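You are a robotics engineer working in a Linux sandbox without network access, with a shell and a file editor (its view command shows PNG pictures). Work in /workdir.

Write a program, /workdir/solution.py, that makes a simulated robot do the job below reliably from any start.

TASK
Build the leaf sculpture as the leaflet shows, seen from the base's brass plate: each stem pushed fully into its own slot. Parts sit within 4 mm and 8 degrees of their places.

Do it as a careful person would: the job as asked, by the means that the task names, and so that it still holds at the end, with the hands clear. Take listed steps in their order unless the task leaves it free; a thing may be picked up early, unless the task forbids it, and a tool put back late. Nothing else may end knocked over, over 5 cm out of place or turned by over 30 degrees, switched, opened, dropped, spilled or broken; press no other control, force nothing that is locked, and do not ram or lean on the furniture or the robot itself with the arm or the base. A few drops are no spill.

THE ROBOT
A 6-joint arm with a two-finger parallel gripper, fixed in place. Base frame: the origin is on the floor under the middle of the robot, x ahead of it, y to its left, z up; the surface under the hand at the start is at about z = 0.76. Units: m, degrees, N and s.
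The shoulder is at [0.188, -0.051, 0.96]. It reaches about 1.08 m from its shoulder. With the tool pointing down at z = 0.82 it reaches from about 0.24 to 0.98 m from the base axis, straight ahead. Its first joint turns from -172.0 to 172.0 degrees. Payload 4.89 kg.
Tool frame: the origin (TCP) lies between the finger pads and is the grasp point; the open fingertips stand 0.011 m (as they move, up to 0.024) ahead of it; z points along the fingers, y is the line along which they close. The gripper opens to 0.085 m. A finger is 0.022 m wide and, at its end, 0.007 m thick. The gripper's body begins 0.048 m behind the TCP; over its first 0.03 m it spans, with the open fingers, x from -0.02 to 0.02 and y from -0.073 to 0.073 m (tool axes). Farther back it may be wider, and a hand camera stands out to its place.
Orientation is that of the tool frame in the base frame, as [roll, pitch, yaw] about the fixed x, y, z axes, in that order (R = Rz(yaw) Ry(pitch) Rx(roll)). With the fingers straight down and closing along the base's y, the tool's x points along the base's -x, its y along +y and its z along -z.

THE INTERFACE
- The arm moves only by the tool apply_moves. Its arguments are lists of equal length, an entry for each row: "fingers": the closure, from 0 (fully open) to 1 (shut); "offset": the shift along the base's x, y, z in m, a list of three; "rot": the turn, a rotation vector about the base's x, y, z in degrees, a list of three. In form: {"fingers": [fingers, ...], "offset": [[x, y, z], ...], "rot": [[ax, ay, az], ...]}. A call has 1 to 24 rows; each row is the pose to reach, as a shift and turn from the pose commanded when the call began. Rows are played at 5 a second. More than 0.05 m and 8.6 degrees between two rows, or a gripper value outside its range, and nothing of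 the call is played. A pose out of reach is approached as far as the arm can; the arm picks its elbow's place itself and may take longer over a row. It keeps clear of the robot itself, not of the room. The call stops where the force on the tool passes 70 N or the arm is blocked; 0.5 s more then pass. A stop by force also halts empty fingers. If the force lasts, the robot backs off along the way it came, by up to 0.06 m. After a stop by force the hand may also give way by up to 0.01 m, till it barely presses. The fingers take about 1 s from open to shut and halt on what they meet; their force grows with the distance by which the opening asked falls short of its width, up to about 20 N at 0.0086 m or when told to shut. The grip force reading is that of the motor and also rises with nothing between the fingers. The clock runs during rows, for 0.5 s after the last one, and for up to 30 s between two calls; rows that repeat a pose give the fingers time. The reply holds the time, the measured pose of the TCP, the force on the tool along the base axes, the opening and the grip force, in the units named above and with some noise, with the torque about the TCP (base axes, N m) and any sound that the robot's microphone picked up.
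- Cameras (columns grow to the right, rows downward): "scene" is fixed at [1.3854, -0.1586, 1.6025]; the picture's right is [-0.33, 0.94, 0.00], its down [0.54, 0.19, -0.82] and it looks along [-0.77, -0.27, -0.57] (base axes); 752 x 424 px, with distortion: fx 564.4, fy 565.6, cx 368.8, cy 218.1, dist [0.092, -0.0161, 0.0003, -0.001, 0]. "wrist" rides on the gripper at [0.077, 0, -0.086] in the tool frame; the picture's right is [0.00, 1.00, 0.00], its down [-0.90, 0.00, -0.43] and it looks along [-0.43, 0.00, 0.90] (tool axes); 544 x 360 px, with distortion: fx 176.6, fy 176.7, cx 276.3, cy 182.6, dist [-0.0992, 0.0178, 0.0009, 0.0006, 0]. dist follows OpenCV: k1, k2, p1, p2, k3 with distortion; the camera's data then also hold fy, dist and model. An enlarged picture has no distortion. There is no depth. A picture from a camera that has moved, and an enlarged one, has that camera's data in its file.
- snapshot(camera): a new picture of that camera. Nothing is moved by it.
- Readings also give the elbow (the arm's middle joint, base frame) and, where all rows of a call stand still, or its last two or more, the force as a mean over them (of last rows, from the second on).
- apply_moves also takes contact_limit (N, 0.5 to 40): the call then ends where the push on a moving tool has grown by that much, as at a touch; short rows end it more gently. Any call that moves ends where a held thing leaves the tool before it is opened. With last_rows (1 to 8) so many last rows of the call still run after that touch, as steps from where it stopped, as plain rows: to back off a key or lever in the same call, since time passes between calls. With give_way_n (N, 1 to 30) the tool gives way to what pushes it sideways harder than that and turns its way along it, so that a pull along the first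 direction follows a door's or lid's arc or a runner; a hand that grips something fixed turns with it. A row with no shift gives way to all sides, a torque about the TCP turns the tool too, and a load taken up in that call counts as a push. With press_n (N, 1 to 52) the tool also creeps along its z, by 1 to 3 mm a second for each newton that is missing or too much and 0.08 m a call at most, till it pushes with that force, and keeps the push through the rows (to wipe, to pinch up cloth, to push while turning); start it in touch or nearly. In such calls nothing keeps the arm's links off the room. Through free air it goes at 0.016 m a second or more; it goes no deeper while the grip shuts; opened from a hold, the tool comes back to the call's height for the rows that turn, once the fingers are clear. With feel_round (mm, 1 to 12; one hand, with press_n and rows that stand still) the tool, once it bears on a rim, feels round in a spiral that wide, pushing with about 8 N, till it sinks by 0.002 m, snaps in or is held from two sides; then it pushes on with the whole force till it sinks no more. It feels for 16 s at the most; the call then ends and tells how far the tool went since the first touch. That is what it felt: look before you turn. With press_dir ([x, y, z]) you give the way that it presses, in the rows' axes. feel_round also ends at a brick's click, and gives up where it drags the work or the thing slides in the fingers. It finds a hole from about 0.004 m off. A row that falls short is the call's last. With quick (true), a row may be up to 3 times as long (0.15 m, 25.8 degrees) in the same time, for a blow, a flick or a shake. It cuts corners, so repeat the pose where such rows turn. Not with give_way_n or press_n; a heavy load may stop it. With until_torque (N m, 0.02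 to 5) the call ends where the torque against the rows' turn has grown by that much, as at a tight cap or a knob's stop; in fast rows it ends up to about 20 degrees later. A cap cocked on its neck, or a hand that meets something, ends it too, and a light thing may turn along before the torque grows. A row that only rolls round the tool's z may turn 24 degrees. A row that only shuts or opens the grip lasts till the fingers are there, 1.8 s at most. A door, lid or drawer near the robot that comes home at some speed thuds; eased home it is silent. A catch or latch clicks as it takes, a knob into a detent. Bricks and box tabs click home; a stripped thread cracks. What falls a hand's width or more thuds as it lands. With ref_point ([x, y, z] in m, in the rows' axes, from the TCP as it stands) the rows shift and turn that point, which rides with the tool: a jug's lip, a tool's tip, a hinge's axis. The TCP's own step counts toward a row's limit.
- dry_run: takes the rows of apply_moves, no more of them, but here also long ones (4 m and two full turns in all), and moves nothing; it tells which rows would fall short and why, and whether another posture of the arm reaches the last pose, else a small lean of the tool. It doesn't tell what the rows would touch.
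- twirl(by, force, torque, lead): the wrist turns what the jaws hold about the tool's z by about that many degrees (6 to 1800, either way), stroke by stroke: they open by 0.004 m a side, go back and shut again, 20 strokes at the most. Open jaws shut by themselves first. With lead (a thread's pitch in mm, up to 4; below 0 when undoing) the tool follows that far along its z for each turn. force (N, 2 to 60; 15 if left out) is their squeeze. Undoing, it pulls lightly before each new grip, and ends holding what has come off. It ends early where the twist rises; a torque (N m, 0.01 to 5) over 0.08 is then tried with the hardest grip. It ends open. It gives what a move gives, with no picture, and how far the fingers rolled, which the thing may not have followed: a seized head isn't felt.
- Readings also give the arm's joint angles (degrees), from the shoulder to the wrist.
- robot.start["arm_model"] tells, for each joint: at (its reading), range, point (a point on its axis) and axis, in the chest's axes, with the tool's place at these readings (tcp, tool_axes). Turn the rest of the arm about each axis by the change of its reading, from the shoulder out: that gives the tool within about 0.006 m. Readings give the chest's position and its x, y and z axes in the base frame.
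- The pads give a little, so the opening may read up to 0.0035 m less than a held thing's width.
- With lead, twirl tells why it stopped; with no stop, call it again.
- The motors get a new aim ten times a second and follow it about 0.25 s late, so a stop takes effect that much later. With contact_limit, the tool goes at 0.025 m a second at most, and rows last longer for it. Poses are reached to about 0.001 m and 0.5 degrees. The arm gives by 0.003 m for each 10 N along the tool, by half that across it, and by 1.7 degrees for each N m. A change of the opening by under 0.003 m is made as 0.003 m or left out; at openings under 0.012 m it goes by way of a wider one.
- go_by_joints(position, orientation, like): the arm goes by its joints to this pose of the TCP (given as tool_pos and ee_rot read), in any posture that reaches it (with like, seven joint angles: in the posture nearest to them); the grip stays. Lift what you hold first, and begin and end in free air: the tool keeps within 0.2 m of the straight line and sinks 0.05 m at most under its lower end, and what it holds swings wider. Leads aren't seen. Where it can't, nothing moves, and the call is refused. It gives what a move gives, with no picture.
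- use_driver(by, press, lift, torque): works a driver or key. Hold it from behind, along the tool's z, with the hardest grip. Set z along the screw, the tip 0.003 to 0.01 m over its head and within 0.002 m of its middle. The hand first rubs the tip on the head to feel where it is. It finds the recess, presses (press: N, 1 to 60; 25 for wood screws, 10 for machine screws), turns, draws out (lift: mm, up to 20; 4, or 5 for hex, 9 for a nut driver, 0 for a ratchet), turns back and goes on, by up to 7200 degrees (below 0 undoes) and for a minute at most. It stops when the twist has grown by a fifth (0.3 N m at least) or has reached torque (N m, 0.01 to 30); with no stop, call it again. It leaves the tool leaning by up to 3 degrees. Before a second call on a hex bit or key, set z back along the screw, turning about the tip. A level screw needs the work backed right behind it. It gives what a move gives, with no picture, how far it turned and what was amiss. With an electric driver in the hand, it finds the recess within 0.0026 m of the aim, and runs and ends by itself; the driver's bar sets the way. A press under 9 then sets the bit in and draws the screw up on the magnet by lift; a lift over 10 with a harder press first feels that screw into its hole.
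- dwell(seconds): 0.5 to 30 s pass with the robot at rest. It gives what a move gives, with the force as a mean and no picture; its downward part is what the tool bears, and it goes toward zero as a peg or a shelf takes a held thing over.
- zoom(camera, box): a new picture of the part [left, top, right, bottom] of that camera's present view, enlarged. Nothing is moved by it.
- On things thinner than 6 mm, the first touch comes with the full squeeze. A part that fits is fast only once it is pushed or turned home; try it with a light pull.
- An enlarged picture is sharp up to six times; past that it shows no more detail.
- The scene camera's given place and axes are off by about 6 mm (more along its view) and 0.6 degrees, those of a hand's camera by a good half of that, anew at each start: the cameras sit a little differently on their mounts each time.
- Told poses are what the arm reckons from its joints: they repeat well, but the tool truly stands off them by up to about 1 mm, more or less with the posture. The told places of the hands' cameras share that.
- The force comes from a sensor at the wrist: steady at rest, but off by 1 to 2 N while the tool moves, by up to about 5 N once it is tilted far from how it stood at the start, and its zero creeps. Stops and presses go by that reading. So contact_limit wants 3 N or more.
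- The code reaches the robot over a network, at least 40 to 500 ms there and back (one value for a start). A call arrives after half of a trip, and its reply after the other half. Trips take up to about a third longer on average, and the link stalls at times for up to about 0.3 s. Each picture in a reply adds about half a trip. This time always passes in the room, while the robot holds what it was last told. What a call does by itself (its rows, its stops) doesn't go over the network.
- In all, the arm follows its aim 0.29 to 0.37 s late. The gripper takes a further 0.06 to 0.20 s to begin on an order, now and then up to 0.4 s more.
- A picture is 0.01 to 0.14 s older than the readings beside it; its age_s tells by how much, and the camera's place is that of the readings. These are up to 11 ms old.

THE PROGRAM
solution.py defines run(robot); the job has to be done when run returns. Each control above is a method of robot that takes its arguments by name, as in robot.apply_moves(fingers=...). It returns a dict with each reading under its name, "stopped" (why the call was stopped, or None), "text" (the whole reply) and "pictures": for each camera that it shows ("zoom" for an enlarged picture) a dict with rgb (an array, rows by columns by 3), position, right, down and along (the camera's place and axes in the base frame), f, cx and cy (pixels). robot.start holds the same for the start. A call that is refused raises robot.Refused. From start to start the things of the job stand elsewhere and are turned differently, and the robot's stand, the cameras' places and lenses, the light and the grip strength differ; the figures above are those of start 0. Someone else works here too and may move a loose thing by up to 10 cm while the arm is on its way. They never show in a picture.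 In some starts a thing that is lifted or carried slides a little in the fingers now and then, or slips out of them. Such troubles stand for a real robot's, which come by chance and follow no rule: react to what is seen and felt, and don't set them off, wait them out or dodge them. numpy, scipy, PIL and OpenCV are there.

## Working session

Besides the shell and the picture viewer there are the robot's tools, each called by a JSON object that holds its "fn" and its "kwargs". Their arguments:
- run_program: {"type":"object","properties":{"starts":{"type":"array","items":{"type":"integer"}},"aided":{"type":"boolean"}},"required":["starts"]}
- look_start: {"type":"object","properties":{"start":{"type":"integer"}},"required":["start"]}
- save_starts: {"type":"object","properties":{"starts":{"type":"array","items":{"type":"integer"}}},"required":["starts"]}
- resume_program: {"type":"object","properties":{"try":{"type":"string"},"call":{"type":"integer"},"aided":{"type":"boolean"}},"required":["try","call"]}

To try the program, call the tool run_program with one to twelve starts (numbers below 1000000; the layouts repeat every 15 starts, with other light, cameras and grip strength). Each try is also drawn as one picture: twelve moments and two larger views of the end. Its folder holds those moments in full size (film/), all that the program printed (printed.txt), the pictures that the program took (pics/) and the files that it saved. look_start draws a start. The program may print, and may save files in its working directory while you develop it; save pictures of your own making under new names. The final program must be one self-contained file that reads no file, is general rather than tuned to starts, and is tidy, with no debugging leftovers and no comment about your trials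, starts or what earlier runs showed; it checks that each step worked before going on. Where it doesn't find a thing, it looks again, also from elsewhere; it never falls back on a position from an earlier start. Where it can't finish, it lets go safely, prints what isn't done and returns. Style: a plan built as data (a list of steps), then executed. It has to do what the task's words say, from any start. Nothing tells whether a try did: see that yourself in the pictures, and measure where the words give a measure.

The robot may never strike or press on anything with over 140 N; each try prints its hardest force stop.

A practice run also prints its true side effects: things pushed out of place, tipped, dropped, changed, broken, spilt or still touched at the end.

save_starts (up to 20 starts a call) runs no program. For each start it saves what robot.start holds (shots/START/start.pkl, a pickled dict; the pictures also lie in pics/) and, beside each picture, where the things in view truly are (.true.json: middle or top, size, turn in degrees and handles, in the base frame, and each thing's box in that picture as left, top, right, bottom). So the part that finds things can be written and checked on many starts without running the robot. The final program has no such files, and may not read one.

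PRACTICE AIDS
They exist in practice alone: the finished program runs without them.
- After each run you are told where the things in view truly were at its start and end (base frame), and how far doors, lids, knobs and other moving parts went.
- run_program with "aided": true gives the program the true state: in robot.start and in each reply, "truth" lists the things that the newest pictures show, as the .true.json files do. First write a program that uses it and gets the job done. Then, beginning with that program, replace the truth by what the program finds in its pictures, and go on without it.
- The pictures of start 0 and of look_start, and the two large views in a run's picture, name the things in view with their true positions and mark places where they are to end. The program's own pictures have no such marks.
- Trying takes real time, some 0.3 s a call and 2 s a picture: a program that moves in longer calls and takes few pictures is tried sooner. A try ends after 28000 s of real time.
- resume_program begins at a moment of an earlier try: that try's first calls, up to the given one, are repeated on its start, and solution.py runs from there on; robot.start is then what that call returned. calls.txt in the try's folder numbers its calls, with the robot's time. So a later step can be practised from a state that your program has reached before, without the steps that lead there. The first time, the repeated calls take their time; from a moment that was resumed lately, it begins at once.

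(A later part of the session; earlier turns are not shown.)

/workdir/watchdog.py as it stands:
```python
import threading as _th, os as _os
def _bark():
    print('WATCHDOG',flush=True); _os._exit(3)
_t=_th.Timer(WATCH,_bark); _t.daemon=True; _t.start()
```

{"fn": "run_program", "kwargs": {"starts": [94,90,92,97], "aided": true}}

```text
start 94: the program crashed; ended at 83 s after 97 calls; force stops 0; side effects: none; picture: runs/029_start94/film.png
truly, at the start (base frame, m): sculpture base middle [0.269, -0.406, 0.776], turned 174.0 degrees; short gold leaf stem middle [0.588, -0.312, 0.765], turned -100.0 degrees; short green leaf stem middle [0.847, -0.4, 0.765], turned 93.0 degrees; short black leaf stem middle [0.599, -0.427, 0.787], turned 89.0 degrees; medium gold leaf stem middle [0.685, -0.432, 0.84], turned 174.0 degrees; medium green leaf stem middle [0.828, -0.601, 0.765], turned 20.0 degrees; medium black leaf stem middle [0.735, -0.659, 0.765], turned 170.0 degrees; tall gold leaf stem middle [0.521, -0.553, 0.765], turned -84.0 degrees; tall green leaf stem middle [0.699, -0.381, 0.787], turned -156.0 degrees; tall black leaf stem middle [0.895, -0.462, 0.774], turned -178.0 degrees; teaspoon middle [-0.04, -0.64, 0.767], turned 80.0 degrees; right table drawer middle [0.0, -0.46, 0.65], slid to 0.0 (shut 0.0, open 0.33); mug middle [-0.16, -0.65, 0.807], turned 150.0 degrees
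truly, at the end (base frame, m): sculpture base middle [0.269, -0.406, 0.776], turned 174.0 degrees; short gold leaf stem middle [0.588, -0.312, 0.765], turned -100.0 degrees; short green leaf stem middle [0.847, -0.4, 0.765], turned 93.0 degrees; short black leaf stem middle [0.599, -0.427, 0.787], turned 89.0 degrees; medium gold leaf stem middle [0.685, -0.432, 0.84], turned 174.0 degrees; medium green leaf stem middle [0.828, -0.601, 0.765], turned 20.0 degrees; medium black leaf stem middle [0.735, -0.659, 0.765], turned 170.0 degrees; tall gold leaf stem middle [0.521, -0.553, 0.765], turned -84.0 degrees; tall green leaf stem middle [0.699, -0.381, 0.787], turned -156.0 degrees; tall black leaf stem middle [0.895, -0.462, 0.774], turned -178.0 degrees; teaspoon middle [-0.04, -0.64, 0.767], turned 80.0 degrees; sculpture leaflet middle [0.397, -0.716, 0.893], turned 179.0 degrees; right table drawer middle [0.0, -0.46, 0.65], slid to 0.0 (shut 0.0, open 0.33)
truly, parts that move: right table drawer slides from 0 (shut) to 330 (open) mm: 0 at the start, 0 to 0 on the way, 0 at the end; remote power key slides from 0 (shut) to 2 (open) mm: -0 at the start, -0 to -0 on the way, -0 at the end; remote louder key slides from 0 (shut) to 2 (open) mm: -0 at the start, -0 to -0 on the way, -0 at the end; remote channel key slides from 0 (shut) to 2 (open) mm: -0 at the start, -0 to -0 on the way, -0 at the end; remote quieter key slides from 0 (shut) to 2 (open) mm: -0 at the start, -0 to -0 on the way, -0 at the end; remote mute key slides from 0 (shut) to 2 (open) mm: -0 at the start, -0 to -0 on the way, -0 at the end; spray trigger turns from 0 (shut) to 20 (open) degrees: -0 at the start, -0 to -0 on the way, -0 at the end; left table drawer slides from 0 (shut)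 to 330 (open) mm: 0 at the start, 0 to 0 on the way, 0 at the end
Traceback (most recent call last):
  File "solution.py", line 2440, in run
    try: _run(_Robot(robot))
         ~~~~^^^^^^^^^^^^^^^
  File "solution.py", line 2344, in run
    step(builder, *arguments)
    ~~~~^^^^^^^^^^^^^^^^^^^^^
  File "solution.py", line 2055, in survey
    self.table.survey()
    ~~~~~~~~~~~~~~~~~^^
  File "solution.py", line 2395, in g
    if after: after(x,c,*a,**k)
              ~~~~~^^^^^^^^^^^^
  File "solution.py", line 2406, in <lambda>
    _wrap(Table,'survey',lambda x,c,t:(_all(t),_state(t,'survey')),lambda t:L('SURVEY'))
                                       ~~~~^^^
  File "solution.py", line 2400, in _all
    L('base',_berr(t.base),'block',_berr(t.block),'cpu %.0f'%_R['dt'],'rss',_res.getrusage(0).ru_maxrss//1024)
                                   ~~~~~^^^^^^^^^
  File "solution.py", line 2380, in _berr
    t=next((t for n,t in _T.items() if abs(t['size'][0]-b.size[0])<.002 and abs(t['size'][1]-b.size[1])<.002),None)
  File "solution.py", line 2380, in <genexpr>
    t=next((t for n,t in _T.items() if abs(t['size'][0]-b.size[0])<.002 and abs(t['size'][1]-b.size[1])<.002),None)
                                           ~^^^^^^^^
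KeyError: 'size'

start 90: the program ran to its end; ended at 1405 s after 884 calls; force stops 0; side effects: none; picture: runs/029_start90/film.png
truly, at the start (base frame, m): sculpture base middle [0.026, -0.546, 0.776], turned 14.0 degrees; short gold leaf stem middle [0.693, -0.625, 0.765], turned 80.0 degrees; short green leaf stem middle [0.44, -0.404, 0.765], turned 90.0 degrees; short black leaf stem middle [0.611, -0.663, 0.765], turned -95.0 degrees; medium gold leaf stem middle [0.719, -0.506, 0.765], turned -135.0 degrees; medium green leaf stem middle [0.369, -0.531, 0.765], turned 136.0 degrees; medium black leaf stem middle [0.658, -0.42, 0.765], turned -113.0 degrees; tall gold leaf stem middle [0.56, -0.757, 0.774], turned 89.0 degrees; tall green leaf stem middle [0.438, -0.695, 0.765], turned 20.0 degrees; tall black leaf stem middle [0.678, -0.625, 0.774], turned 107.0 degrees; leaf packing block middle [0.535, -0.532, 0.772], turned 180.0 degrees
truly, at the end (base frame, m): sculpture base middle [0.025, -0.546, 0.776], turned 14.0 degrees; short gold leaf stem middle [-0.128, -0.596, 0.826], turned -167.0 degrees; short green leaf stem middle [0.139, -0.506, 0.826], turned 13.0 degrees; short black leaf stem middle [0.028, -0.558, 0.826], turned -166.0 degrees; medium gold leaf stem middle [0.106, -0.539, 0.848], turned 12.0 degrees; medium green leaf stem middle [-0.05, -0.577, 0.848], turned 14.0 degrees; medium black leaf stem middle [0.183, -0.52, 0.848], turned -168.0 degrees; tall gold leaf stem middle [-0.016, -0.544, 0.871], turned 12.0 degrees; tall green leaf stem middle [0.061, -0.525, 0.871], turned -167.0 degrees; tall black leaf stem middle [-0.094, -0.563, 0.871], turned 15.0 degrees; sculpture leaflet middle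 [0.198, -0.78, 0.893], turned 171.0 degrees; teaspoon middle [-0.19, -0.74, 0.767], turned 80.0 degrees
truly, parts that move: remote power key slides from 0 (shut) to 2 (open) mm: -0 at the start, -0 to -0 on the way, -0 at the end; remote louder key slides from 0 (shut) to 2 (open) mm: -0 at the start, -0 to -0 on the way, -0 at the end; remote channel key slides from 0 (shut) to 2 (open) mm: -0 at the start, -0 to -0 on the way, -0 at the end; remote quieter key slides from 0 (shut) to 2 (open) mm: -0 at the start, -0 to -0 on the way, -0 at the end; remote mute key slides from 0 (shut) to 2 (open) mm: -0 at the start, -0 to -0 on the way, -0 at the end; spray trigger turns from 0 (shut) to 20 (open) degrees: -0 at the start, -0 to -0 on the way, -0 at the end; left table drawer slides from 0 (shut) to 330 (open) mm: 0 at the start, 0 to 0 on the way, 0 at the end; right table drawer slides from 0 (shut) to 330 (open) mm: 0 at the start, 0 to 0 on the way, 0 at the end
The sculpture is built.

start 92: the program ran to its end; ended at 1521 s after 843 calls; force stops 0; side effects: none; picture: runs/029_start92/film.png
truly, at the start (base frame, m): sculpture base middle [0.125, -0.552, 0.776], turned -165.0 degrees; short gold leaf stem middle [0.709, -0.577, 0.767], turned 45.0 degrees; short green leaf stem middle [0.698, -0.435, 0.765], turned -127.0 degrees; short black leaf stem middle [0.65, -0.589, 0.768], turned 98.0 degrees; medium gold leaf stem middle [0.735, -0.486, 0.765], turned -86.0 degrees; medium green leaf stem middle [0.469, -0.367, 0.765], turned -96.0 degrees; medium black leaf stem middle [0.662, -0.419, 0.773], turned -12.0 degrees; tall gold leaf stem middle [0.636, -0.602, 0.765], turned 107.0 degrees; tall green leaf stem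 middle [0.6, -0.547, 0.863], turned 180.0 degrees; tall black leaf stem middle [0.35, -0.473, 0.783], turned 137.0 degrees; sculpture leaflet middle [0.229, -0.758, 0.893], turned 177.0 degrees; teaspoon middle [-0.19, -0.69, 0.767], turned 80.0 degrees; tumbler middle [-0.03, -0.92, 0.806], turned 180.0 degrees
truly, at the end (base frame, m): sculpture base middle [0.125, -0.552, 0.776], turned -165.0 degrees; short gold leaf stem middle [0.276, -0.498, 0.826], turned 14.0 degrees; short green leaf stem middle [0.013, -0.596, 0.826], turned -166.0 degrees; short black leaf stem middle [0.122, -0.541, 0.826], turned 13.0 degrees; medium gold leaf stem middle [0.045, -0.562, 0.848], turned -165.0 degrees; medium green leaf stem middle [0.199, -0.519, 0.848], turned 14.0 degrees; medium black leaf stem middle [-0.032, -0.583, 0.848], turned 13.0 degrees; tall gold leaf stem middle [0.167, -0.553, 0.871], turned 14.0 degrees; tall green leaf stem middle [0.09, -0.575, 0.871], turned 15.0 degrees; tall black leaf stem middle [0.244, -0.532, 0.871], turned -166.0 degrees; sculpture leaflet middle [0.229, -0.758, 0.893], turned 177.0 degrees; teaspoon middle [-0.19, -0.69, 0.767], turned 80.0 degrees; tumbler middle [-0.03, -0.92, 0.806], turned 180.0 degrees; milk jug middle [-0.18, -0.89, 0.81], turned -180.0 degrees; mug middle [-0.31, -0.7, 0.807], turned 150.0 degrees
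truly, parts that move: remote power key slides from 0 (shut) to 2 (open) mm: -0 at the start, -0 to -0 on the way, -0 at the end; remote louder key slides from 0 (shut) to 2 (open) mm: -0 at the start, -0 to -0 on the way, -0 at the end; remote channel key slides from 0 (shut) to 2 (open) mm: -0 at the start, -0 to -0 on the way, -0 at the end; remote quieter key slides from 0 (shut) to 2 (open) mm: -0 at the start, -0 to -0 on the way, -0 at the end; remote mute key slides from 0 (shut) to 2 (open) mm: -0 at the start, -0 to -0 on the way, -0 at the end; spray trigger turns from 0 (shut) to 20 (open) degrees: -0 at the start, -0 to -0 on the way, -0 at the end; left table drawer slides from 0 (shut) to 330 (open) mm: 0 at the start, 0 to 0 on the way, 0 at the end; right table drawer slides from 0 (shut) to 330 (open) mm: 0 at the start, 0 to 0 on the way, 0 at the end
The sculpture is built.

start 97: the program ran to its end; ended at 2083 s after 1521 calls; force stops 0; side effects: leaf medium green on the floor; picture: runs/029_start97/film.png
truly, at the start (base frame, m): sculpture base middle [0.188, -0.515, 0.776], turned -20.0 degrees; short gold leaf stem middle [0.521, -0.409, 0.765], turned -33.0 degrees; short green leaf stem middle [0.622, -0.405, 0.765], turned -80.0 degrees; short black leaf stem middle [0.541, -0.706, 0.765], turned 12.0 degrees; medium gold leaf stem middle [0.447, -0.538, 0.765], turned 87.0 degrees; medium green leaf stem middle [0.753, -0.581, 0.765], turned 173.0 degrees; medium black leaf stem middle [0.7, -0.521, 0.84], turned -179.0 degrees; tall gold leaf stem middle [0.718, -0.744, 0.774], turned -81.0 degrees; tall green leaf stem middle [0.808, -0.564, 0.765], turned 45.0 degrees; tall black leaf stem middle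 [0.52, -0.623, 0.765], turned -141.0 degrees
truly, at the end (base frame, m): sculpture base middle [0.189, -0.515, 0.776], turned -20.0 degrees; short gold leaf stem middle [0.034, -0.472, 0.826], turned 160.0 degrees; short green leaf stem middle [0.306, -0.545, 0.826], turned 160.0 degrees; short black leaf stem middle [0.185, -0.527, 0.826], turned -20.0 degrees; medium gold leaf stem middle [0.26, -0.554, 0.848], turned -20.0 degrees; medium black leaf stem middle [0.335, -0.581, 0.848], turned -20.0 degrees; tall gold leaf stem middle [0.155, -0.49, 0.871], turned 159.0 degrees; tall green leaf stem middle [0.23, -0.518, 0.871], turned -21.0 degrees; tall black leaf stem middle [0.08, -0.463, 0.871], turned 160.0 degrees; sculpture leaflet middle [0.263, -0.809, 0.893], turned -180.0 degrees; teaspoon middle [-0.09, -0.74, 0.767], turned 80.0 degrees; mug middle [-0.21, -0.75, 0.807], turned 150.0 degrees; right table drawer middle [-0.05, -0.56, 0.65], slid to 0.0 (shut 0.0, open 0.33)
truly, parts that move: remote power key slides from 0 (shut) to 2 (open) mm: -0 at the start, -0 to -0 on the way, -0 at the end; remote louder key slides from 0 (shut) to 2 (open) mm: -0 at the start, -0 to -0 on the way, -0 at the end; remote channel key slides from 0 (shut) to 2 (open) mm: -0 at the start, -0 to -0 on the way, -0 at the end; remote mute key slides from 0 (shut) to 2 (open) mm: -0 at the start, -0 to -0 on the way, -0 at the end; remote quieter key slides from 0 (shut) to 2 (open) mm: -0 at the start, -0 to -0 on the way, -0 at the end; spray trigger turns from 0 (shut) to 20 (open) degrees: -0 at the start, -0 to -0 on the way, -0 at the end; left table drawer slides from 0 (shut) to 330 (open) mm: 0 at the start, 0 to 0 on the way, 0 at the end; right table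 drawer slides from 0 (shut) to 330 (open) mm: 0 at the start, 0 to 0 on the way, 0 at the end
Not in their slots: the medium green stems.
```

```bash
cd /workdir; ls; cat mk.sh; cat hooks.py | head -120
```

```text
__pycache__
best_final_1.py
body.py
collect.py
dev.py
dev2.py
e1.py
e2.py
ed.py
ev.sh
ev2.sh
ev3.sh
hooks.py
lg.sh
lib0.py
mj.py
mk.sh
mm.py
mock.py
mont.py
pics
probe.py
runs
shots
solution.py
src
src_bak_028
src_bak_1005
src_bak_1140
src_bak_1330
start0
stat_ins.py
stat_piv.py
stat_slide.py
t_cal.py
t_cal2.py
t_col.py
t_col2.py
t_find.py
t_fit.py
t_leaf.py
t_leaf2.py
t_loop.py
t_map.py
t_map2.py
t_mast.py
t_pad.py
t_pad2.py
t_pat.py
t_plan.py
t_plan2.py
t_q.py
t_ref.py
t_route.py
t_show.py
t_show2.py
t_st.py
t_st2.py
t_st3.py
t_stuck.py
t_why.py
t_x.py
v
watchdog.py
x_moved.py
x_round.py
#!/bin/bash
cd /workdir
if [ "$1" = final ]; then cat src/[a-y]*.py > solution.py
else (echo "WATCH=${1:-3000}"; echo 'import os; os.environ.update(OMP_NUM_THREADS="1",OPENBLAS_NUM_THREADS="1")'; cat watchdog.py src/[a-y]*.py; echo 'cv2.setNumThreads(1)'; cat hooks.py $2) > solution.py; fi
python3 -m py_compile solution.py && python3 -m pyflakes solution.py 2>/dev/null | head

# ---- dev hooks ----
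import time as _time, pickle as _pickle, resource as _res, traceback as _tb
_T={}; _R={}; _log=open('log.txt','w',buffering=1); _n=[0]
def L(*a): print('%4d %6.1f'%(_R.get('calls',0),_R.get('clock',0)),*a,file=_log)
def _r(v,k=1e3,d=1): return np.round(np.asarray(v,float)*k,d).tolist()
class _Robot:
    def __init__(s,r):
        s.r=r; s.start=r.start; s.Refused=r.Refused; s.keep(r.start); _R['calls']=0
    def keep(s,x):
        _R['calls']=_R.get('calls',0)+1
        if 'clock' in x: _R['clock']=x['clock']
        for t in x.get('truth') or []:
            o=_T.get(t['name']); h=_R.get('table') and _R['table'].in_hand; h=h and h.name+' leaf stem'
            if o and 'centre' in t and t['name']!='mug' and not (h==t['name'] or o.get('held')) and (np.linalg.norm(np.subtract(o['centre'],t['centre']))>.003 or abs((o.get('yaw',0)-t.get('yaw',0)+180)%360-180)>6): L('   SHIFTED',t['name'],_r(np.subtract(t['centre'],o['centre']),1e3,0),'yaw',o.get('yaw'),t.get('yaw'),'since',o['call'])
            _T[t['name']]=dict(t,call=_R['calls'],held=h==t['name'])
        return x
    def zoom(s,**k): return s.keep(s.r.zoom(**k))
    def apply_moves(s,**k):
        x=s.keep(s.r.apply_moves(**k))
        if x['stopped']: L('   stop',x['stopped'][:75],'F',x['ft_force'],'w',x['grip_width'])
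        for l in x['text'].split('\n'):
            if 'reach' in l or 'sound' in l or 'thud' in l or 'click' in l: L('   ',l[:150])
        return x
def _err(s):
    t=_T.get(s.name+' leaf stem')
    if s.pose is None: return 'NONE'
    if not t: return ''
    return 'err%s tilt %.0f/%s%s'%(_r(apply(s.pose,UP*s.length/2)-t['centre']),np.degrees(np.arccos(s.pose[2,2])),t['tilt'],' OLD' if t['call']<_R['calls']-6 else '')
def _berr(b):
    t=next((t for n,t in _T.items() if abs(t['size'][0]-b.size[0])<.002 and abs(t['size'][1]-b.size[1])<.002),None)
    return '' if not t else 'err%s yaw %.1f/%s'%(_r(b.pose[:2,3]-t['centre'][:2]),bearing(b.pose[:3,0]),t['yaw'])
def _pic(tag,views,things):
    ims=[]
    for v in views:
        im=v.rgb.copy(); im[v.clear==0]//=2
        for th in things:
            for p in v.project(apply(th.pose,th.outline(v)[0]))[0]: cv2.circle(im,tuple(np.round(np.clip(p,-1e4,1e4)*16).astype(int).tolist()),14,(255,0,255),-1,cv2.LINE_AA,4)
        ims.append(im)
    H=max(i.shape[0] for i in ims)
    cv2.imwrite('d%04d_%s.jpg'%(_R['calls'],tag),np.hstack([np.pad(i,((0,H-i.shape[0]),(0,4),(0,0))) for i in ims])[:,:,::-1])
def _wrap(owner,name,after=None,before=None):
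    f=owner[name] if isinstance(owner,dict) else getattr(owner,name)
    def g(*a,**k):
        c=before(*a,**k) if before else None; t=_time.process_time(); x=f(*a,**k); _R['dt']=_time.process_time()-t
        if after: after(x,c,*a,**k)
        return x
    if isinstance(owner,dict): owner[name]=g
    else: setattr(owner,name,g)
def _all(t):
    L('base',_berr(t.base),'block',_berr(t.block),'cpu %.0f'%_R['dt'],'rss',_res.getrusage(0).ru_maxrss//1024)
    for s in t.stems: L('     ',s.name,_err(s),'HOME'*int(s.is_home()))
def _state(t,tag):
    d=dict(K=t.arm.kinematics,clutter=t.clutter,boards=t.boards,stems=t.stems,reading={k:v for k,v in t.arm.reading.items() if k!='pictures'},cams=[(c.error,c.table_colour) for c in (t.eyes.wrist,t.eyes.scene)])
    d['clutter']=dict(t.clutter.__dict__,chart=t.clutter.chart.__dict__); d['K']=d['K'].__dict__; d['boards']=[b.pose for b in t.boards]; d['stems']=[(s.name,s.pose,s.failed) for s in t.stems]
    _pickle.dump(d,open('s%04d_%s.pkl'%(_R['calls'],tag),'wb'))
_wrap(Table,'survey',lambda x,c,t:(_all(t),_state(t,'survey')),lambda t:L('SURVEY'))
_wrap(Table,'search',lambda x,c,t,*a:_all(t),lambda t,m,*a:L('SEARCH',_r(m,1,3)))
def _dv(v): return dict(v.__dict__,shades=None,screens=None,rgb=cv2.imencode('.jpg',v.rgb,[1,98])[1],clear=cv2.imencode('.png',v.clear)[1],framed=cv2.imencode('.png',v.framed)[1],camera=(v.camera.name,v.camera.error,v.camera.table_colour))
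def _fs(x,c,stems,views,area,known=()):
    if any(s.pose is None for s in stems): _pickle.dump(dict(views=[_dv(v) for v in views],area=area,stems=[(s.name,p,s.pose) for s,p in zip(stems,c)],known=[(s.name,s.pose) for s in known],boards=[b.pose for b in stems[0].boards],truth=_T),open('m%04d.pkl'%_R['calls'],'wb'))
_wrap(globals(),'find_stems',_fs,lambda stems,*a:[s.pose for s in stems])
_wrap(Builder,'lower',None,lambda b,t:L('   lower',_r(t[:3,3],1,3)))
_wrap(Table,'show',None,lambda t:L('SHOW'))
_wrap(Board,'match',lambda x,c,b,*a:L('   match %.1f'%x[0]))
def _mv(m,c,t,w):
    if not m: L('NO MOVE',[s.name for s in w]); _state(t,'nomove'); return
    L('MOVE',m.stem.name,m.grasp.key,'G'*int(m.grasp.grounded),'m',m.margin,'->','lay' if not m.place.board else 'SLOT' if m.place.board is t.base else 'hole',_r(m.place.pose[:3,3],1,3),'cpu %.1f'%_R['dt'])
_wrap(globals(),'choose_move',_mv)
def _fq(x,c,s,views,*a,**k): _R.setdefault('q',[]).append(x); _R['views']=views
_wrap(Stem,'fit',_fq)
def _ff(tag,x,s,before):
    d=inverse(before)@s.pose; q=_R['q']; views=_R['views']
    L('   fit',s.name,tag,x,'q%.2f/%.2f n%d'%(q[0],max(q),len(q)),'views',_r([s.support([v]) for v in views],1,2),'foot',_r(d[:3,3]),'rot',_r(Rotation.from_matrix(d[:3,:3]).as_rotvec(degrees=True),1),_err(s))
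    _pic(tag,views,[s]+[b for b in s.boards if tag=='held'])
    if KEEP: _pickle.dump(dict(views=[dict(v.__dict__,shades=None,rgb=cv2.imencode('.jpg',v.rgb,[1,97])[1],clear=cv2.imencode('.png',v.clear)[1],framed=cv2.imencode('.png',v.framed)[1],camera=(v.camera.name,v.camera.error,v.camera.table_colour)) for v in views],before=before,after=s.pose,name=s.name,boards=[b.pose for b in s.boards],truth=_T.get(s.name+' leaf stem')),open('f%04d_%s.pkl'%(_R['calls'],tag),'wb'))
KEEP=True
_wrap(Builder,'see_held',lambda x,c,b,v:_ff('held',x,b.table.in_hand,c),lambda b,v:(_R.update(q=[]),b.arm.pose@inverse(b.gripped))[1])
_wrap(Table,'confirm',lambda x,c,t,s:_ff('rest',x,s,c),lambda t,s:(_R.update(q=[],table=t),s.pose)[1])
_wrap(globals(),'register',lambda x,c,b,views,*a:L('   reg %.2f'%x,'moved',_r((b.pose-c[0])[:2,3]),'views',[_r((v.told-t)[:3,3]) for v,t in zip(views[:2],c[1])],_berr(b)),lambda b,views,*a:(b.pose,[v.told for v in views]))
_wrap(Arm,'feel',lambda x,c,a,near,far,lim:L('   feel',x,'short of far',_r((a.pose-far)[:3,3]),'low z',_r(apply(a.pose,hand_points(round(max(a.opening,0),3))[0])[:,2].min()-TABLE),'F',a.reading['ft_force']))
_wrap(Arm,'grip',lambda x,c,a,o:L('   grip',o,'->',a.opening,a.reading['grip_force']))
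_print=print
def print(*a,**k):
    if 'file' in k: return _print(*a,**k)
    L('PRINT',*a)
    if a[0].startswith(('Stopped','Not in','The sc')): _print(*a,**k)
PLAN[:]=[(getattr(Builder,p[0].__name__),*p[1:]) for p in PLAN]
_run=run
def run(robot):
    try: _run(_Robot(robot))
    except BaseException:
        L(_tb.format_exc()); raise
    finally: L('END cpu %.0f'%_time.process_time(),'rss',_res.getrusage(0).ru_maxrss//1024)
```

```bash
cd /workdir; cat ev3.sh; cat lg.sh; ./ev3.sh 029_start97 0 200 170
```

```text
#!/bin/bash
# moves and troubles: ev3.sh RUN [from] [lines] [width]
awk -v a=${2:-0} '$1>=a' runs/$1/log.txt | grep -v "SHIFTED mug" | grep -E "MOVE|PRINT|SURVEY|SHOW|SHIFTED|NONE|False q|passed its limit|blocked|reach|sound|thud|END|Trace|Error" | sed -E "s/ +/ /g; s/, /,/g; s/'//g; s/ foot.*err/ err/; s/ cpu.*//; s/; the comm.*//; s/stopped in row [0-9]*: //" | cut -c1-${4:-120} | head -${3:-60}
#!/bin/bash
# log lines between two calls
awk -v a=$2 -v b=$3 '$1>=a && $1<=b' runs/$1/log.txt | grep -v "SHIFTED mug" | sed -E "s/ +/ /g; s/, /,/g; s/'//g; s/stopped in row.*F /F/" | cut -c1-${4:-170} | head -${5:-60}
 0 0.0 SURVEY
 97 74.4 PRINT DISPLACED base [31.6,-42.9] yaw 10
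 97 74.4 MOVE short gold (shank,1,2,-35,1) m 0.004 -> lay [0.336,-0.483,0.768]
 116 150.4 PRINT DISPLACED short gold [-95.8,-1.0,-0.0]
 116 150.4 MOVE short gold (shank,1,4,45,1) G m 0.0008 -> SLOT [0.061,-0.543,0.776]
 120 162.7 fit short gold rest False q0.05/0.05 n1 views [0.0,0.01] err[-80.8,-0.2,-0.3] tilt 93/93
 138 195.8 MOVE short gold (shank,1,2,45,-1) G m 0.004 -> SLOT [0.034,-0.472,0.776]
 165 251.4 SHOW
 184 279.2 PRINT DISPLACED block [-26.0,-39.6] yaw 2
 184 279.2 MOVE short green (shank,1,2,45,1) m 0.004 -> SLOT [0.305,-0.545,0.776]
 192 299.6 PRINT short green stem: the fingers met something on their way
 208 321.9 MOVE short black (collar,0,2,-25,1) G m 0.004 -> lay [0.482,-0.663,0.768]
 228 383.7 MOVE short black (shank,1,2,45,1) G m 0.004 -> SLOT [0.183,-0.526,0.776]
 255 422.3 PRINT DISPLACED base [41.1,1.3] yaw -9
 255 422.3 MOVE short green (flange,0.009,2,0,1) G m 0.004 -> lay [0.37,-0.458,0.768]
 274 460.7 MOVE short green (shank,1,2,45,1) G m 0.004 -> SLOT [0.341,-0.56,0.776]
 306 507.8 PRINT short green stem: the hole is not where it was
 328 551.3 PRINT DISPLACED medium gold [-12.3,-25.6,-0.2]
 328 551.3 MOVE medium gold (shank,3,0,45,1) G m 0.0008 -> SLOT [0.259,-0.553,0.776]
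 333 570.8 fit medium gold rest False q0.01/0.01 n1 views [0.0,0.01] err[-27.9,-40.2,-0.5] tilt 92/92
 350 596.5 MOVE medium gold (shank,3,2,35,1) G m 0.0008 -> SLOT [0.259,-0.554,0.776]
 369 649.4 PRINT medium gold stem: held so,it leaves no room for the hand
 393 680.4 MOVE medium gold (shank,3,2,65,1) m 0.004 -> SLOT [0.259,-0.554,0.776]
 425 727.5 MOVE medium black (shank,3,3,45,1) m 0.004 -> SLOT [0.335,-0.581,0.776]
 465 784.0 MOVE tall green (shank,3,2,-20,1) G m 0.004 -> lay [0.254,-0.638,0.767]
 488 840.5 PRINT DISPLACED base [-28.3,47.3] yaw 7
 488 840.5 MOVE medium green (press,0.11299999999999999,0,0,1) m 0.004 -> lay [0.791,-0.635,0.767]
 498 859.0 MOVE medium green (press,0.11299999999999999,1,0,1) m 0.004 -> lay [0.79,-0.635,0.767]
 504 873.5 SHIFTED medium green leaf stem [44.0,15.0,0.0] yaw 173.0 170.0 since 503
 508 876.5 MOVE medium green (shank,2,2,45,-1) G m 0.004 -> SLOT [0.079,-0.461,0.776]
 520 903.8 heard: thud,thud
 520 903.8 PRINT medium green stem: the stem slipped out of the fingers
 521 906.0 heard: thud
 538 932.5 medium green NONE 
 538 932.5 NO MOVE [medium green]
 538 932.5 SURVEY
 630 1010.5 NO MOVE [medium green]
 630 1010.5 SURVEY
 722 1106.0 NO MOVE [medium green]
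 722 1106.0 SURVEY
 814 1202.2 NO MOVE [medium green]
 814 1202.2 PRINT No way was found to seat: medium green
 814 1202.2 MOVE tall black (shank,5,2,45,-1) G m 0.004 -> SLOT [0.08,-0.462,0.776]
 845 1279.0 MOVE tall green (shank,3,2,45,1) G m 0.004 -> SLOT [0.23,-0.517,0.776]
 881 1338.7 MOVE tall gold (flange,-0.009,3,0,-1) G m 0.004 -> lay [0.392,-0.661,0.768]
 896 1386.0 heard: thud
 896 1386.0 PRINT tall gold stem: the stem slipped out of the fingers
 912 1405.6 MOVE tall gold (shank,4,2,45,1) G m 0.004 -> SLOT [0.155,-0.49,0.776]
 949 1466.8 NO MOVE [medium green]
 949 1466.8 SURVEY
1040 1537.4 NO MOVE [medium green]
1040 1537.4 SURVEY
1132 1628.2 NO MOVE [medium green]
1132 1628.2 SURVEY
1224 1732.7 NO MOVE [medium green]
1224 1732.7 PRINT No way was found to seat: medium green
1243 1784.7 medium green NONE 
1243 1784.7 NO MOVE [medium green]
1243 1784.7 SURVEY
1335 1865.7 NO MOVE [medium green]
1335 1865.7 SURVEY
1427 1957.2 NO MOVE [medium green]
1427 1957.2 SURVEY
1519 2060.2 NO MOVE [medium green]
1519 2060.2 PRINT No way was found to seat: medium green
1521 2082.6 PRINT Not in their slots: the medium green stems.
1521 2082.6 END
```

```bash
cd /workdir; ./lg.sh 029_start97 484 540 200 80; wc -l src/*.py
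```

```text
 485 838.7 grip 0.018 -> 0.0179 0.0
 488 840.5 fit tall green rest True q0.97/0.97 n1 views [0.98,0.94] foot [-1.9,0.8,-0.4] rot [0.2,0.6,-0.4] err[-0.4,-0.2,-1.1] tilt 91/92
 488 840.5 PRINT DISPLACED base [-28.3,47.3] yaw 7
 488 840.5 MOVE medium green (press,0.11299999999999999,0,0,1) m 0.004 -> lay [0.791,-0.635,0.767] cpu 1.7
 492 850.5 fit medium green rest True q0.82/0.82 n1 views [0.78,0.83] foot [-0.6,0.1,-0.6] rot [-0.2,0.4,-2.1] err[0.7,0.1,-0.5] tilt 92/92
 494 856.0 feel False short of far [0.2,0.6,1.8] low z 4.2 F [0.0,0.0,3.3]
 498 859.0 fit medium green rest True q0.87/0.87 n1 views [0.88,0.84] foot [-0.1,0.8,-0.1] rot [0.2,-0.0,-1.3] err[-0.4,0.1,-1.0] tilt 92/92
 498 859.0 MOVE medium green (press,0.11299999999999999,1,0,1) m 0.004 -> lay [0.79,-0.635,0.767] cpu 1.4
 501 865.1 fit medium green rest True q0.82/0.82 n1 views [0.82,0.65] foot [0.1,-0.2,0.1] rot [0.1,-0.1,-2.6] err[-0.5,0.1,-0.7] tilt 92/92
 503 870.5 stop F[0.2,-0.4,0.8] w 0.0
 503 870.5 feel True short of far [-0.2,-0.4,3.1] low z 4.7 F [0.2,-0.4,0.8]
 504 873.5 SHIFTED medium green leaf stem [44.0,15.0,0.0] yaw 173.0 170.0 since 503
 508 876.5 fit medium green rest True q0.84/0.84 n1 views [0.85,0.61] foot [-4.6,-0.0,-0.8] rot [-0.1,2.2,-1.1] err[-0.3,-0.4,-0.8] tilt 92/92
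 508 876.5 MOVE medium green (shank,2,2,45,-1) G m 0.004 -> SLOT [0.079,-0.461,0.776] cpu 0.6
 513 887.7 fit medium green rest True q0.70/0.70 n1 views [0.67,0.0] foot [-0.5,-0.1,0.0] rot [-0.0,0.3,2.9] err[-0.4,-0.3,-0.8] tilt 92/92
 515 893.5 feel False short of far [-0.4,0.2,2.2] low z -0.6 F [-2.6,0.3,5.5]
 516 895.1 grip 0.0 -> 0.0059 20.3
 519 896.9 fit medium green held True q0.81/0.81 n2 views [0.7,0.0] foot [-0.0,0.7,-0.1] rot [0.3,-0.0,0.5] err[0.2,-0.7,-0.3] tilt 92/92
 520 903.8 stop F[3.7,0.6,-1.9] w 0.0
 520 903.8 heard: thud,thud
 520 903.8 PRINT medium green stem: the stem slipped out of the fingers
 520 903.8 SEARCH [0.189,-0.524,0.981]
 521 906.0 heard: thud
 538 932.5 reg 0.14 moved [0.6,-1.5] views [[-0.1,0.2,-0.1],[-0.0,0.0,0.0]] err[-27.6,45.9] yaw -13.1/-20.0
 538 932.5 reg 0.91 moved [-1.3,0.5] views [[-0.2,0.4,-0.2],[0.1,-0.2,0.1]] err[0.4,-0.1] yaw -20.0/-20.0
 538 932.5 reg 0.00 moved [0.0,0.0] views [[0.0,0.0,0.0],[0.0,0.0,0.0]] err[0.4,0.1] yaw -179.1/-179.0
 538 932.5 match 2.0
 538 932.5 reg 0.11 moved [-2.9,0.7] views [[0.0,0.1,-0.1],[0.0,0.0,-0.0]] err[-268.7,-223.2] yaw -148.1/-179.0
 538 932.5 base err[0.4,-0.1] yaw -20.0/-20.0 block err[0.4,0.1] yaw -179.1/-179.0 cpu 4 rss 548
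 538 932.5 short gold err[-0.1,0.6,-0.8] tilt 1/0 HOME
 538 932.5 short green err[-0.3,0.4,-0.0] tilt 0/0 HOME
 538 932.5 short black err[-0.2,0.9,-0.5] tilt 1/0 HOME
 538 932.5 medium gold err[-0.3,0.3,0.7] tilt 0/0 HOME
 538 932.5 medium green NONE 
 538 932.5 medium black err[-0.6,-0.6,-0.4] tilt 1/0 HOME
 538 932.5 tall gold err[0.7,0.3,-0.0] tilt 86/86 
 538 932.5 tall green err[-0.4,-0.2,-1.1] tilt 91/92 
 538 932.5 tall black err[0.1,0.9,-0.4] tilt 91/92 
 538 932.5 NO MOVE [medium green]
 538 932.5 SURVEY
    79 src/a_basics.py
    66 src/b_hand.py
   149 src/b_view.py
   219 src/c_arm.py
    77 src/d_fit.py
   235 src/e_boards.py
   318 src/f_stems.py
    97 src/g_map.py
    42 src/h_eyes.py
   294 src/i_space.py
   206 src/j_plan.py
   240 src/k_table.py
   291 src/l_work.py
    29 src/m_run.py
  2342 total
```

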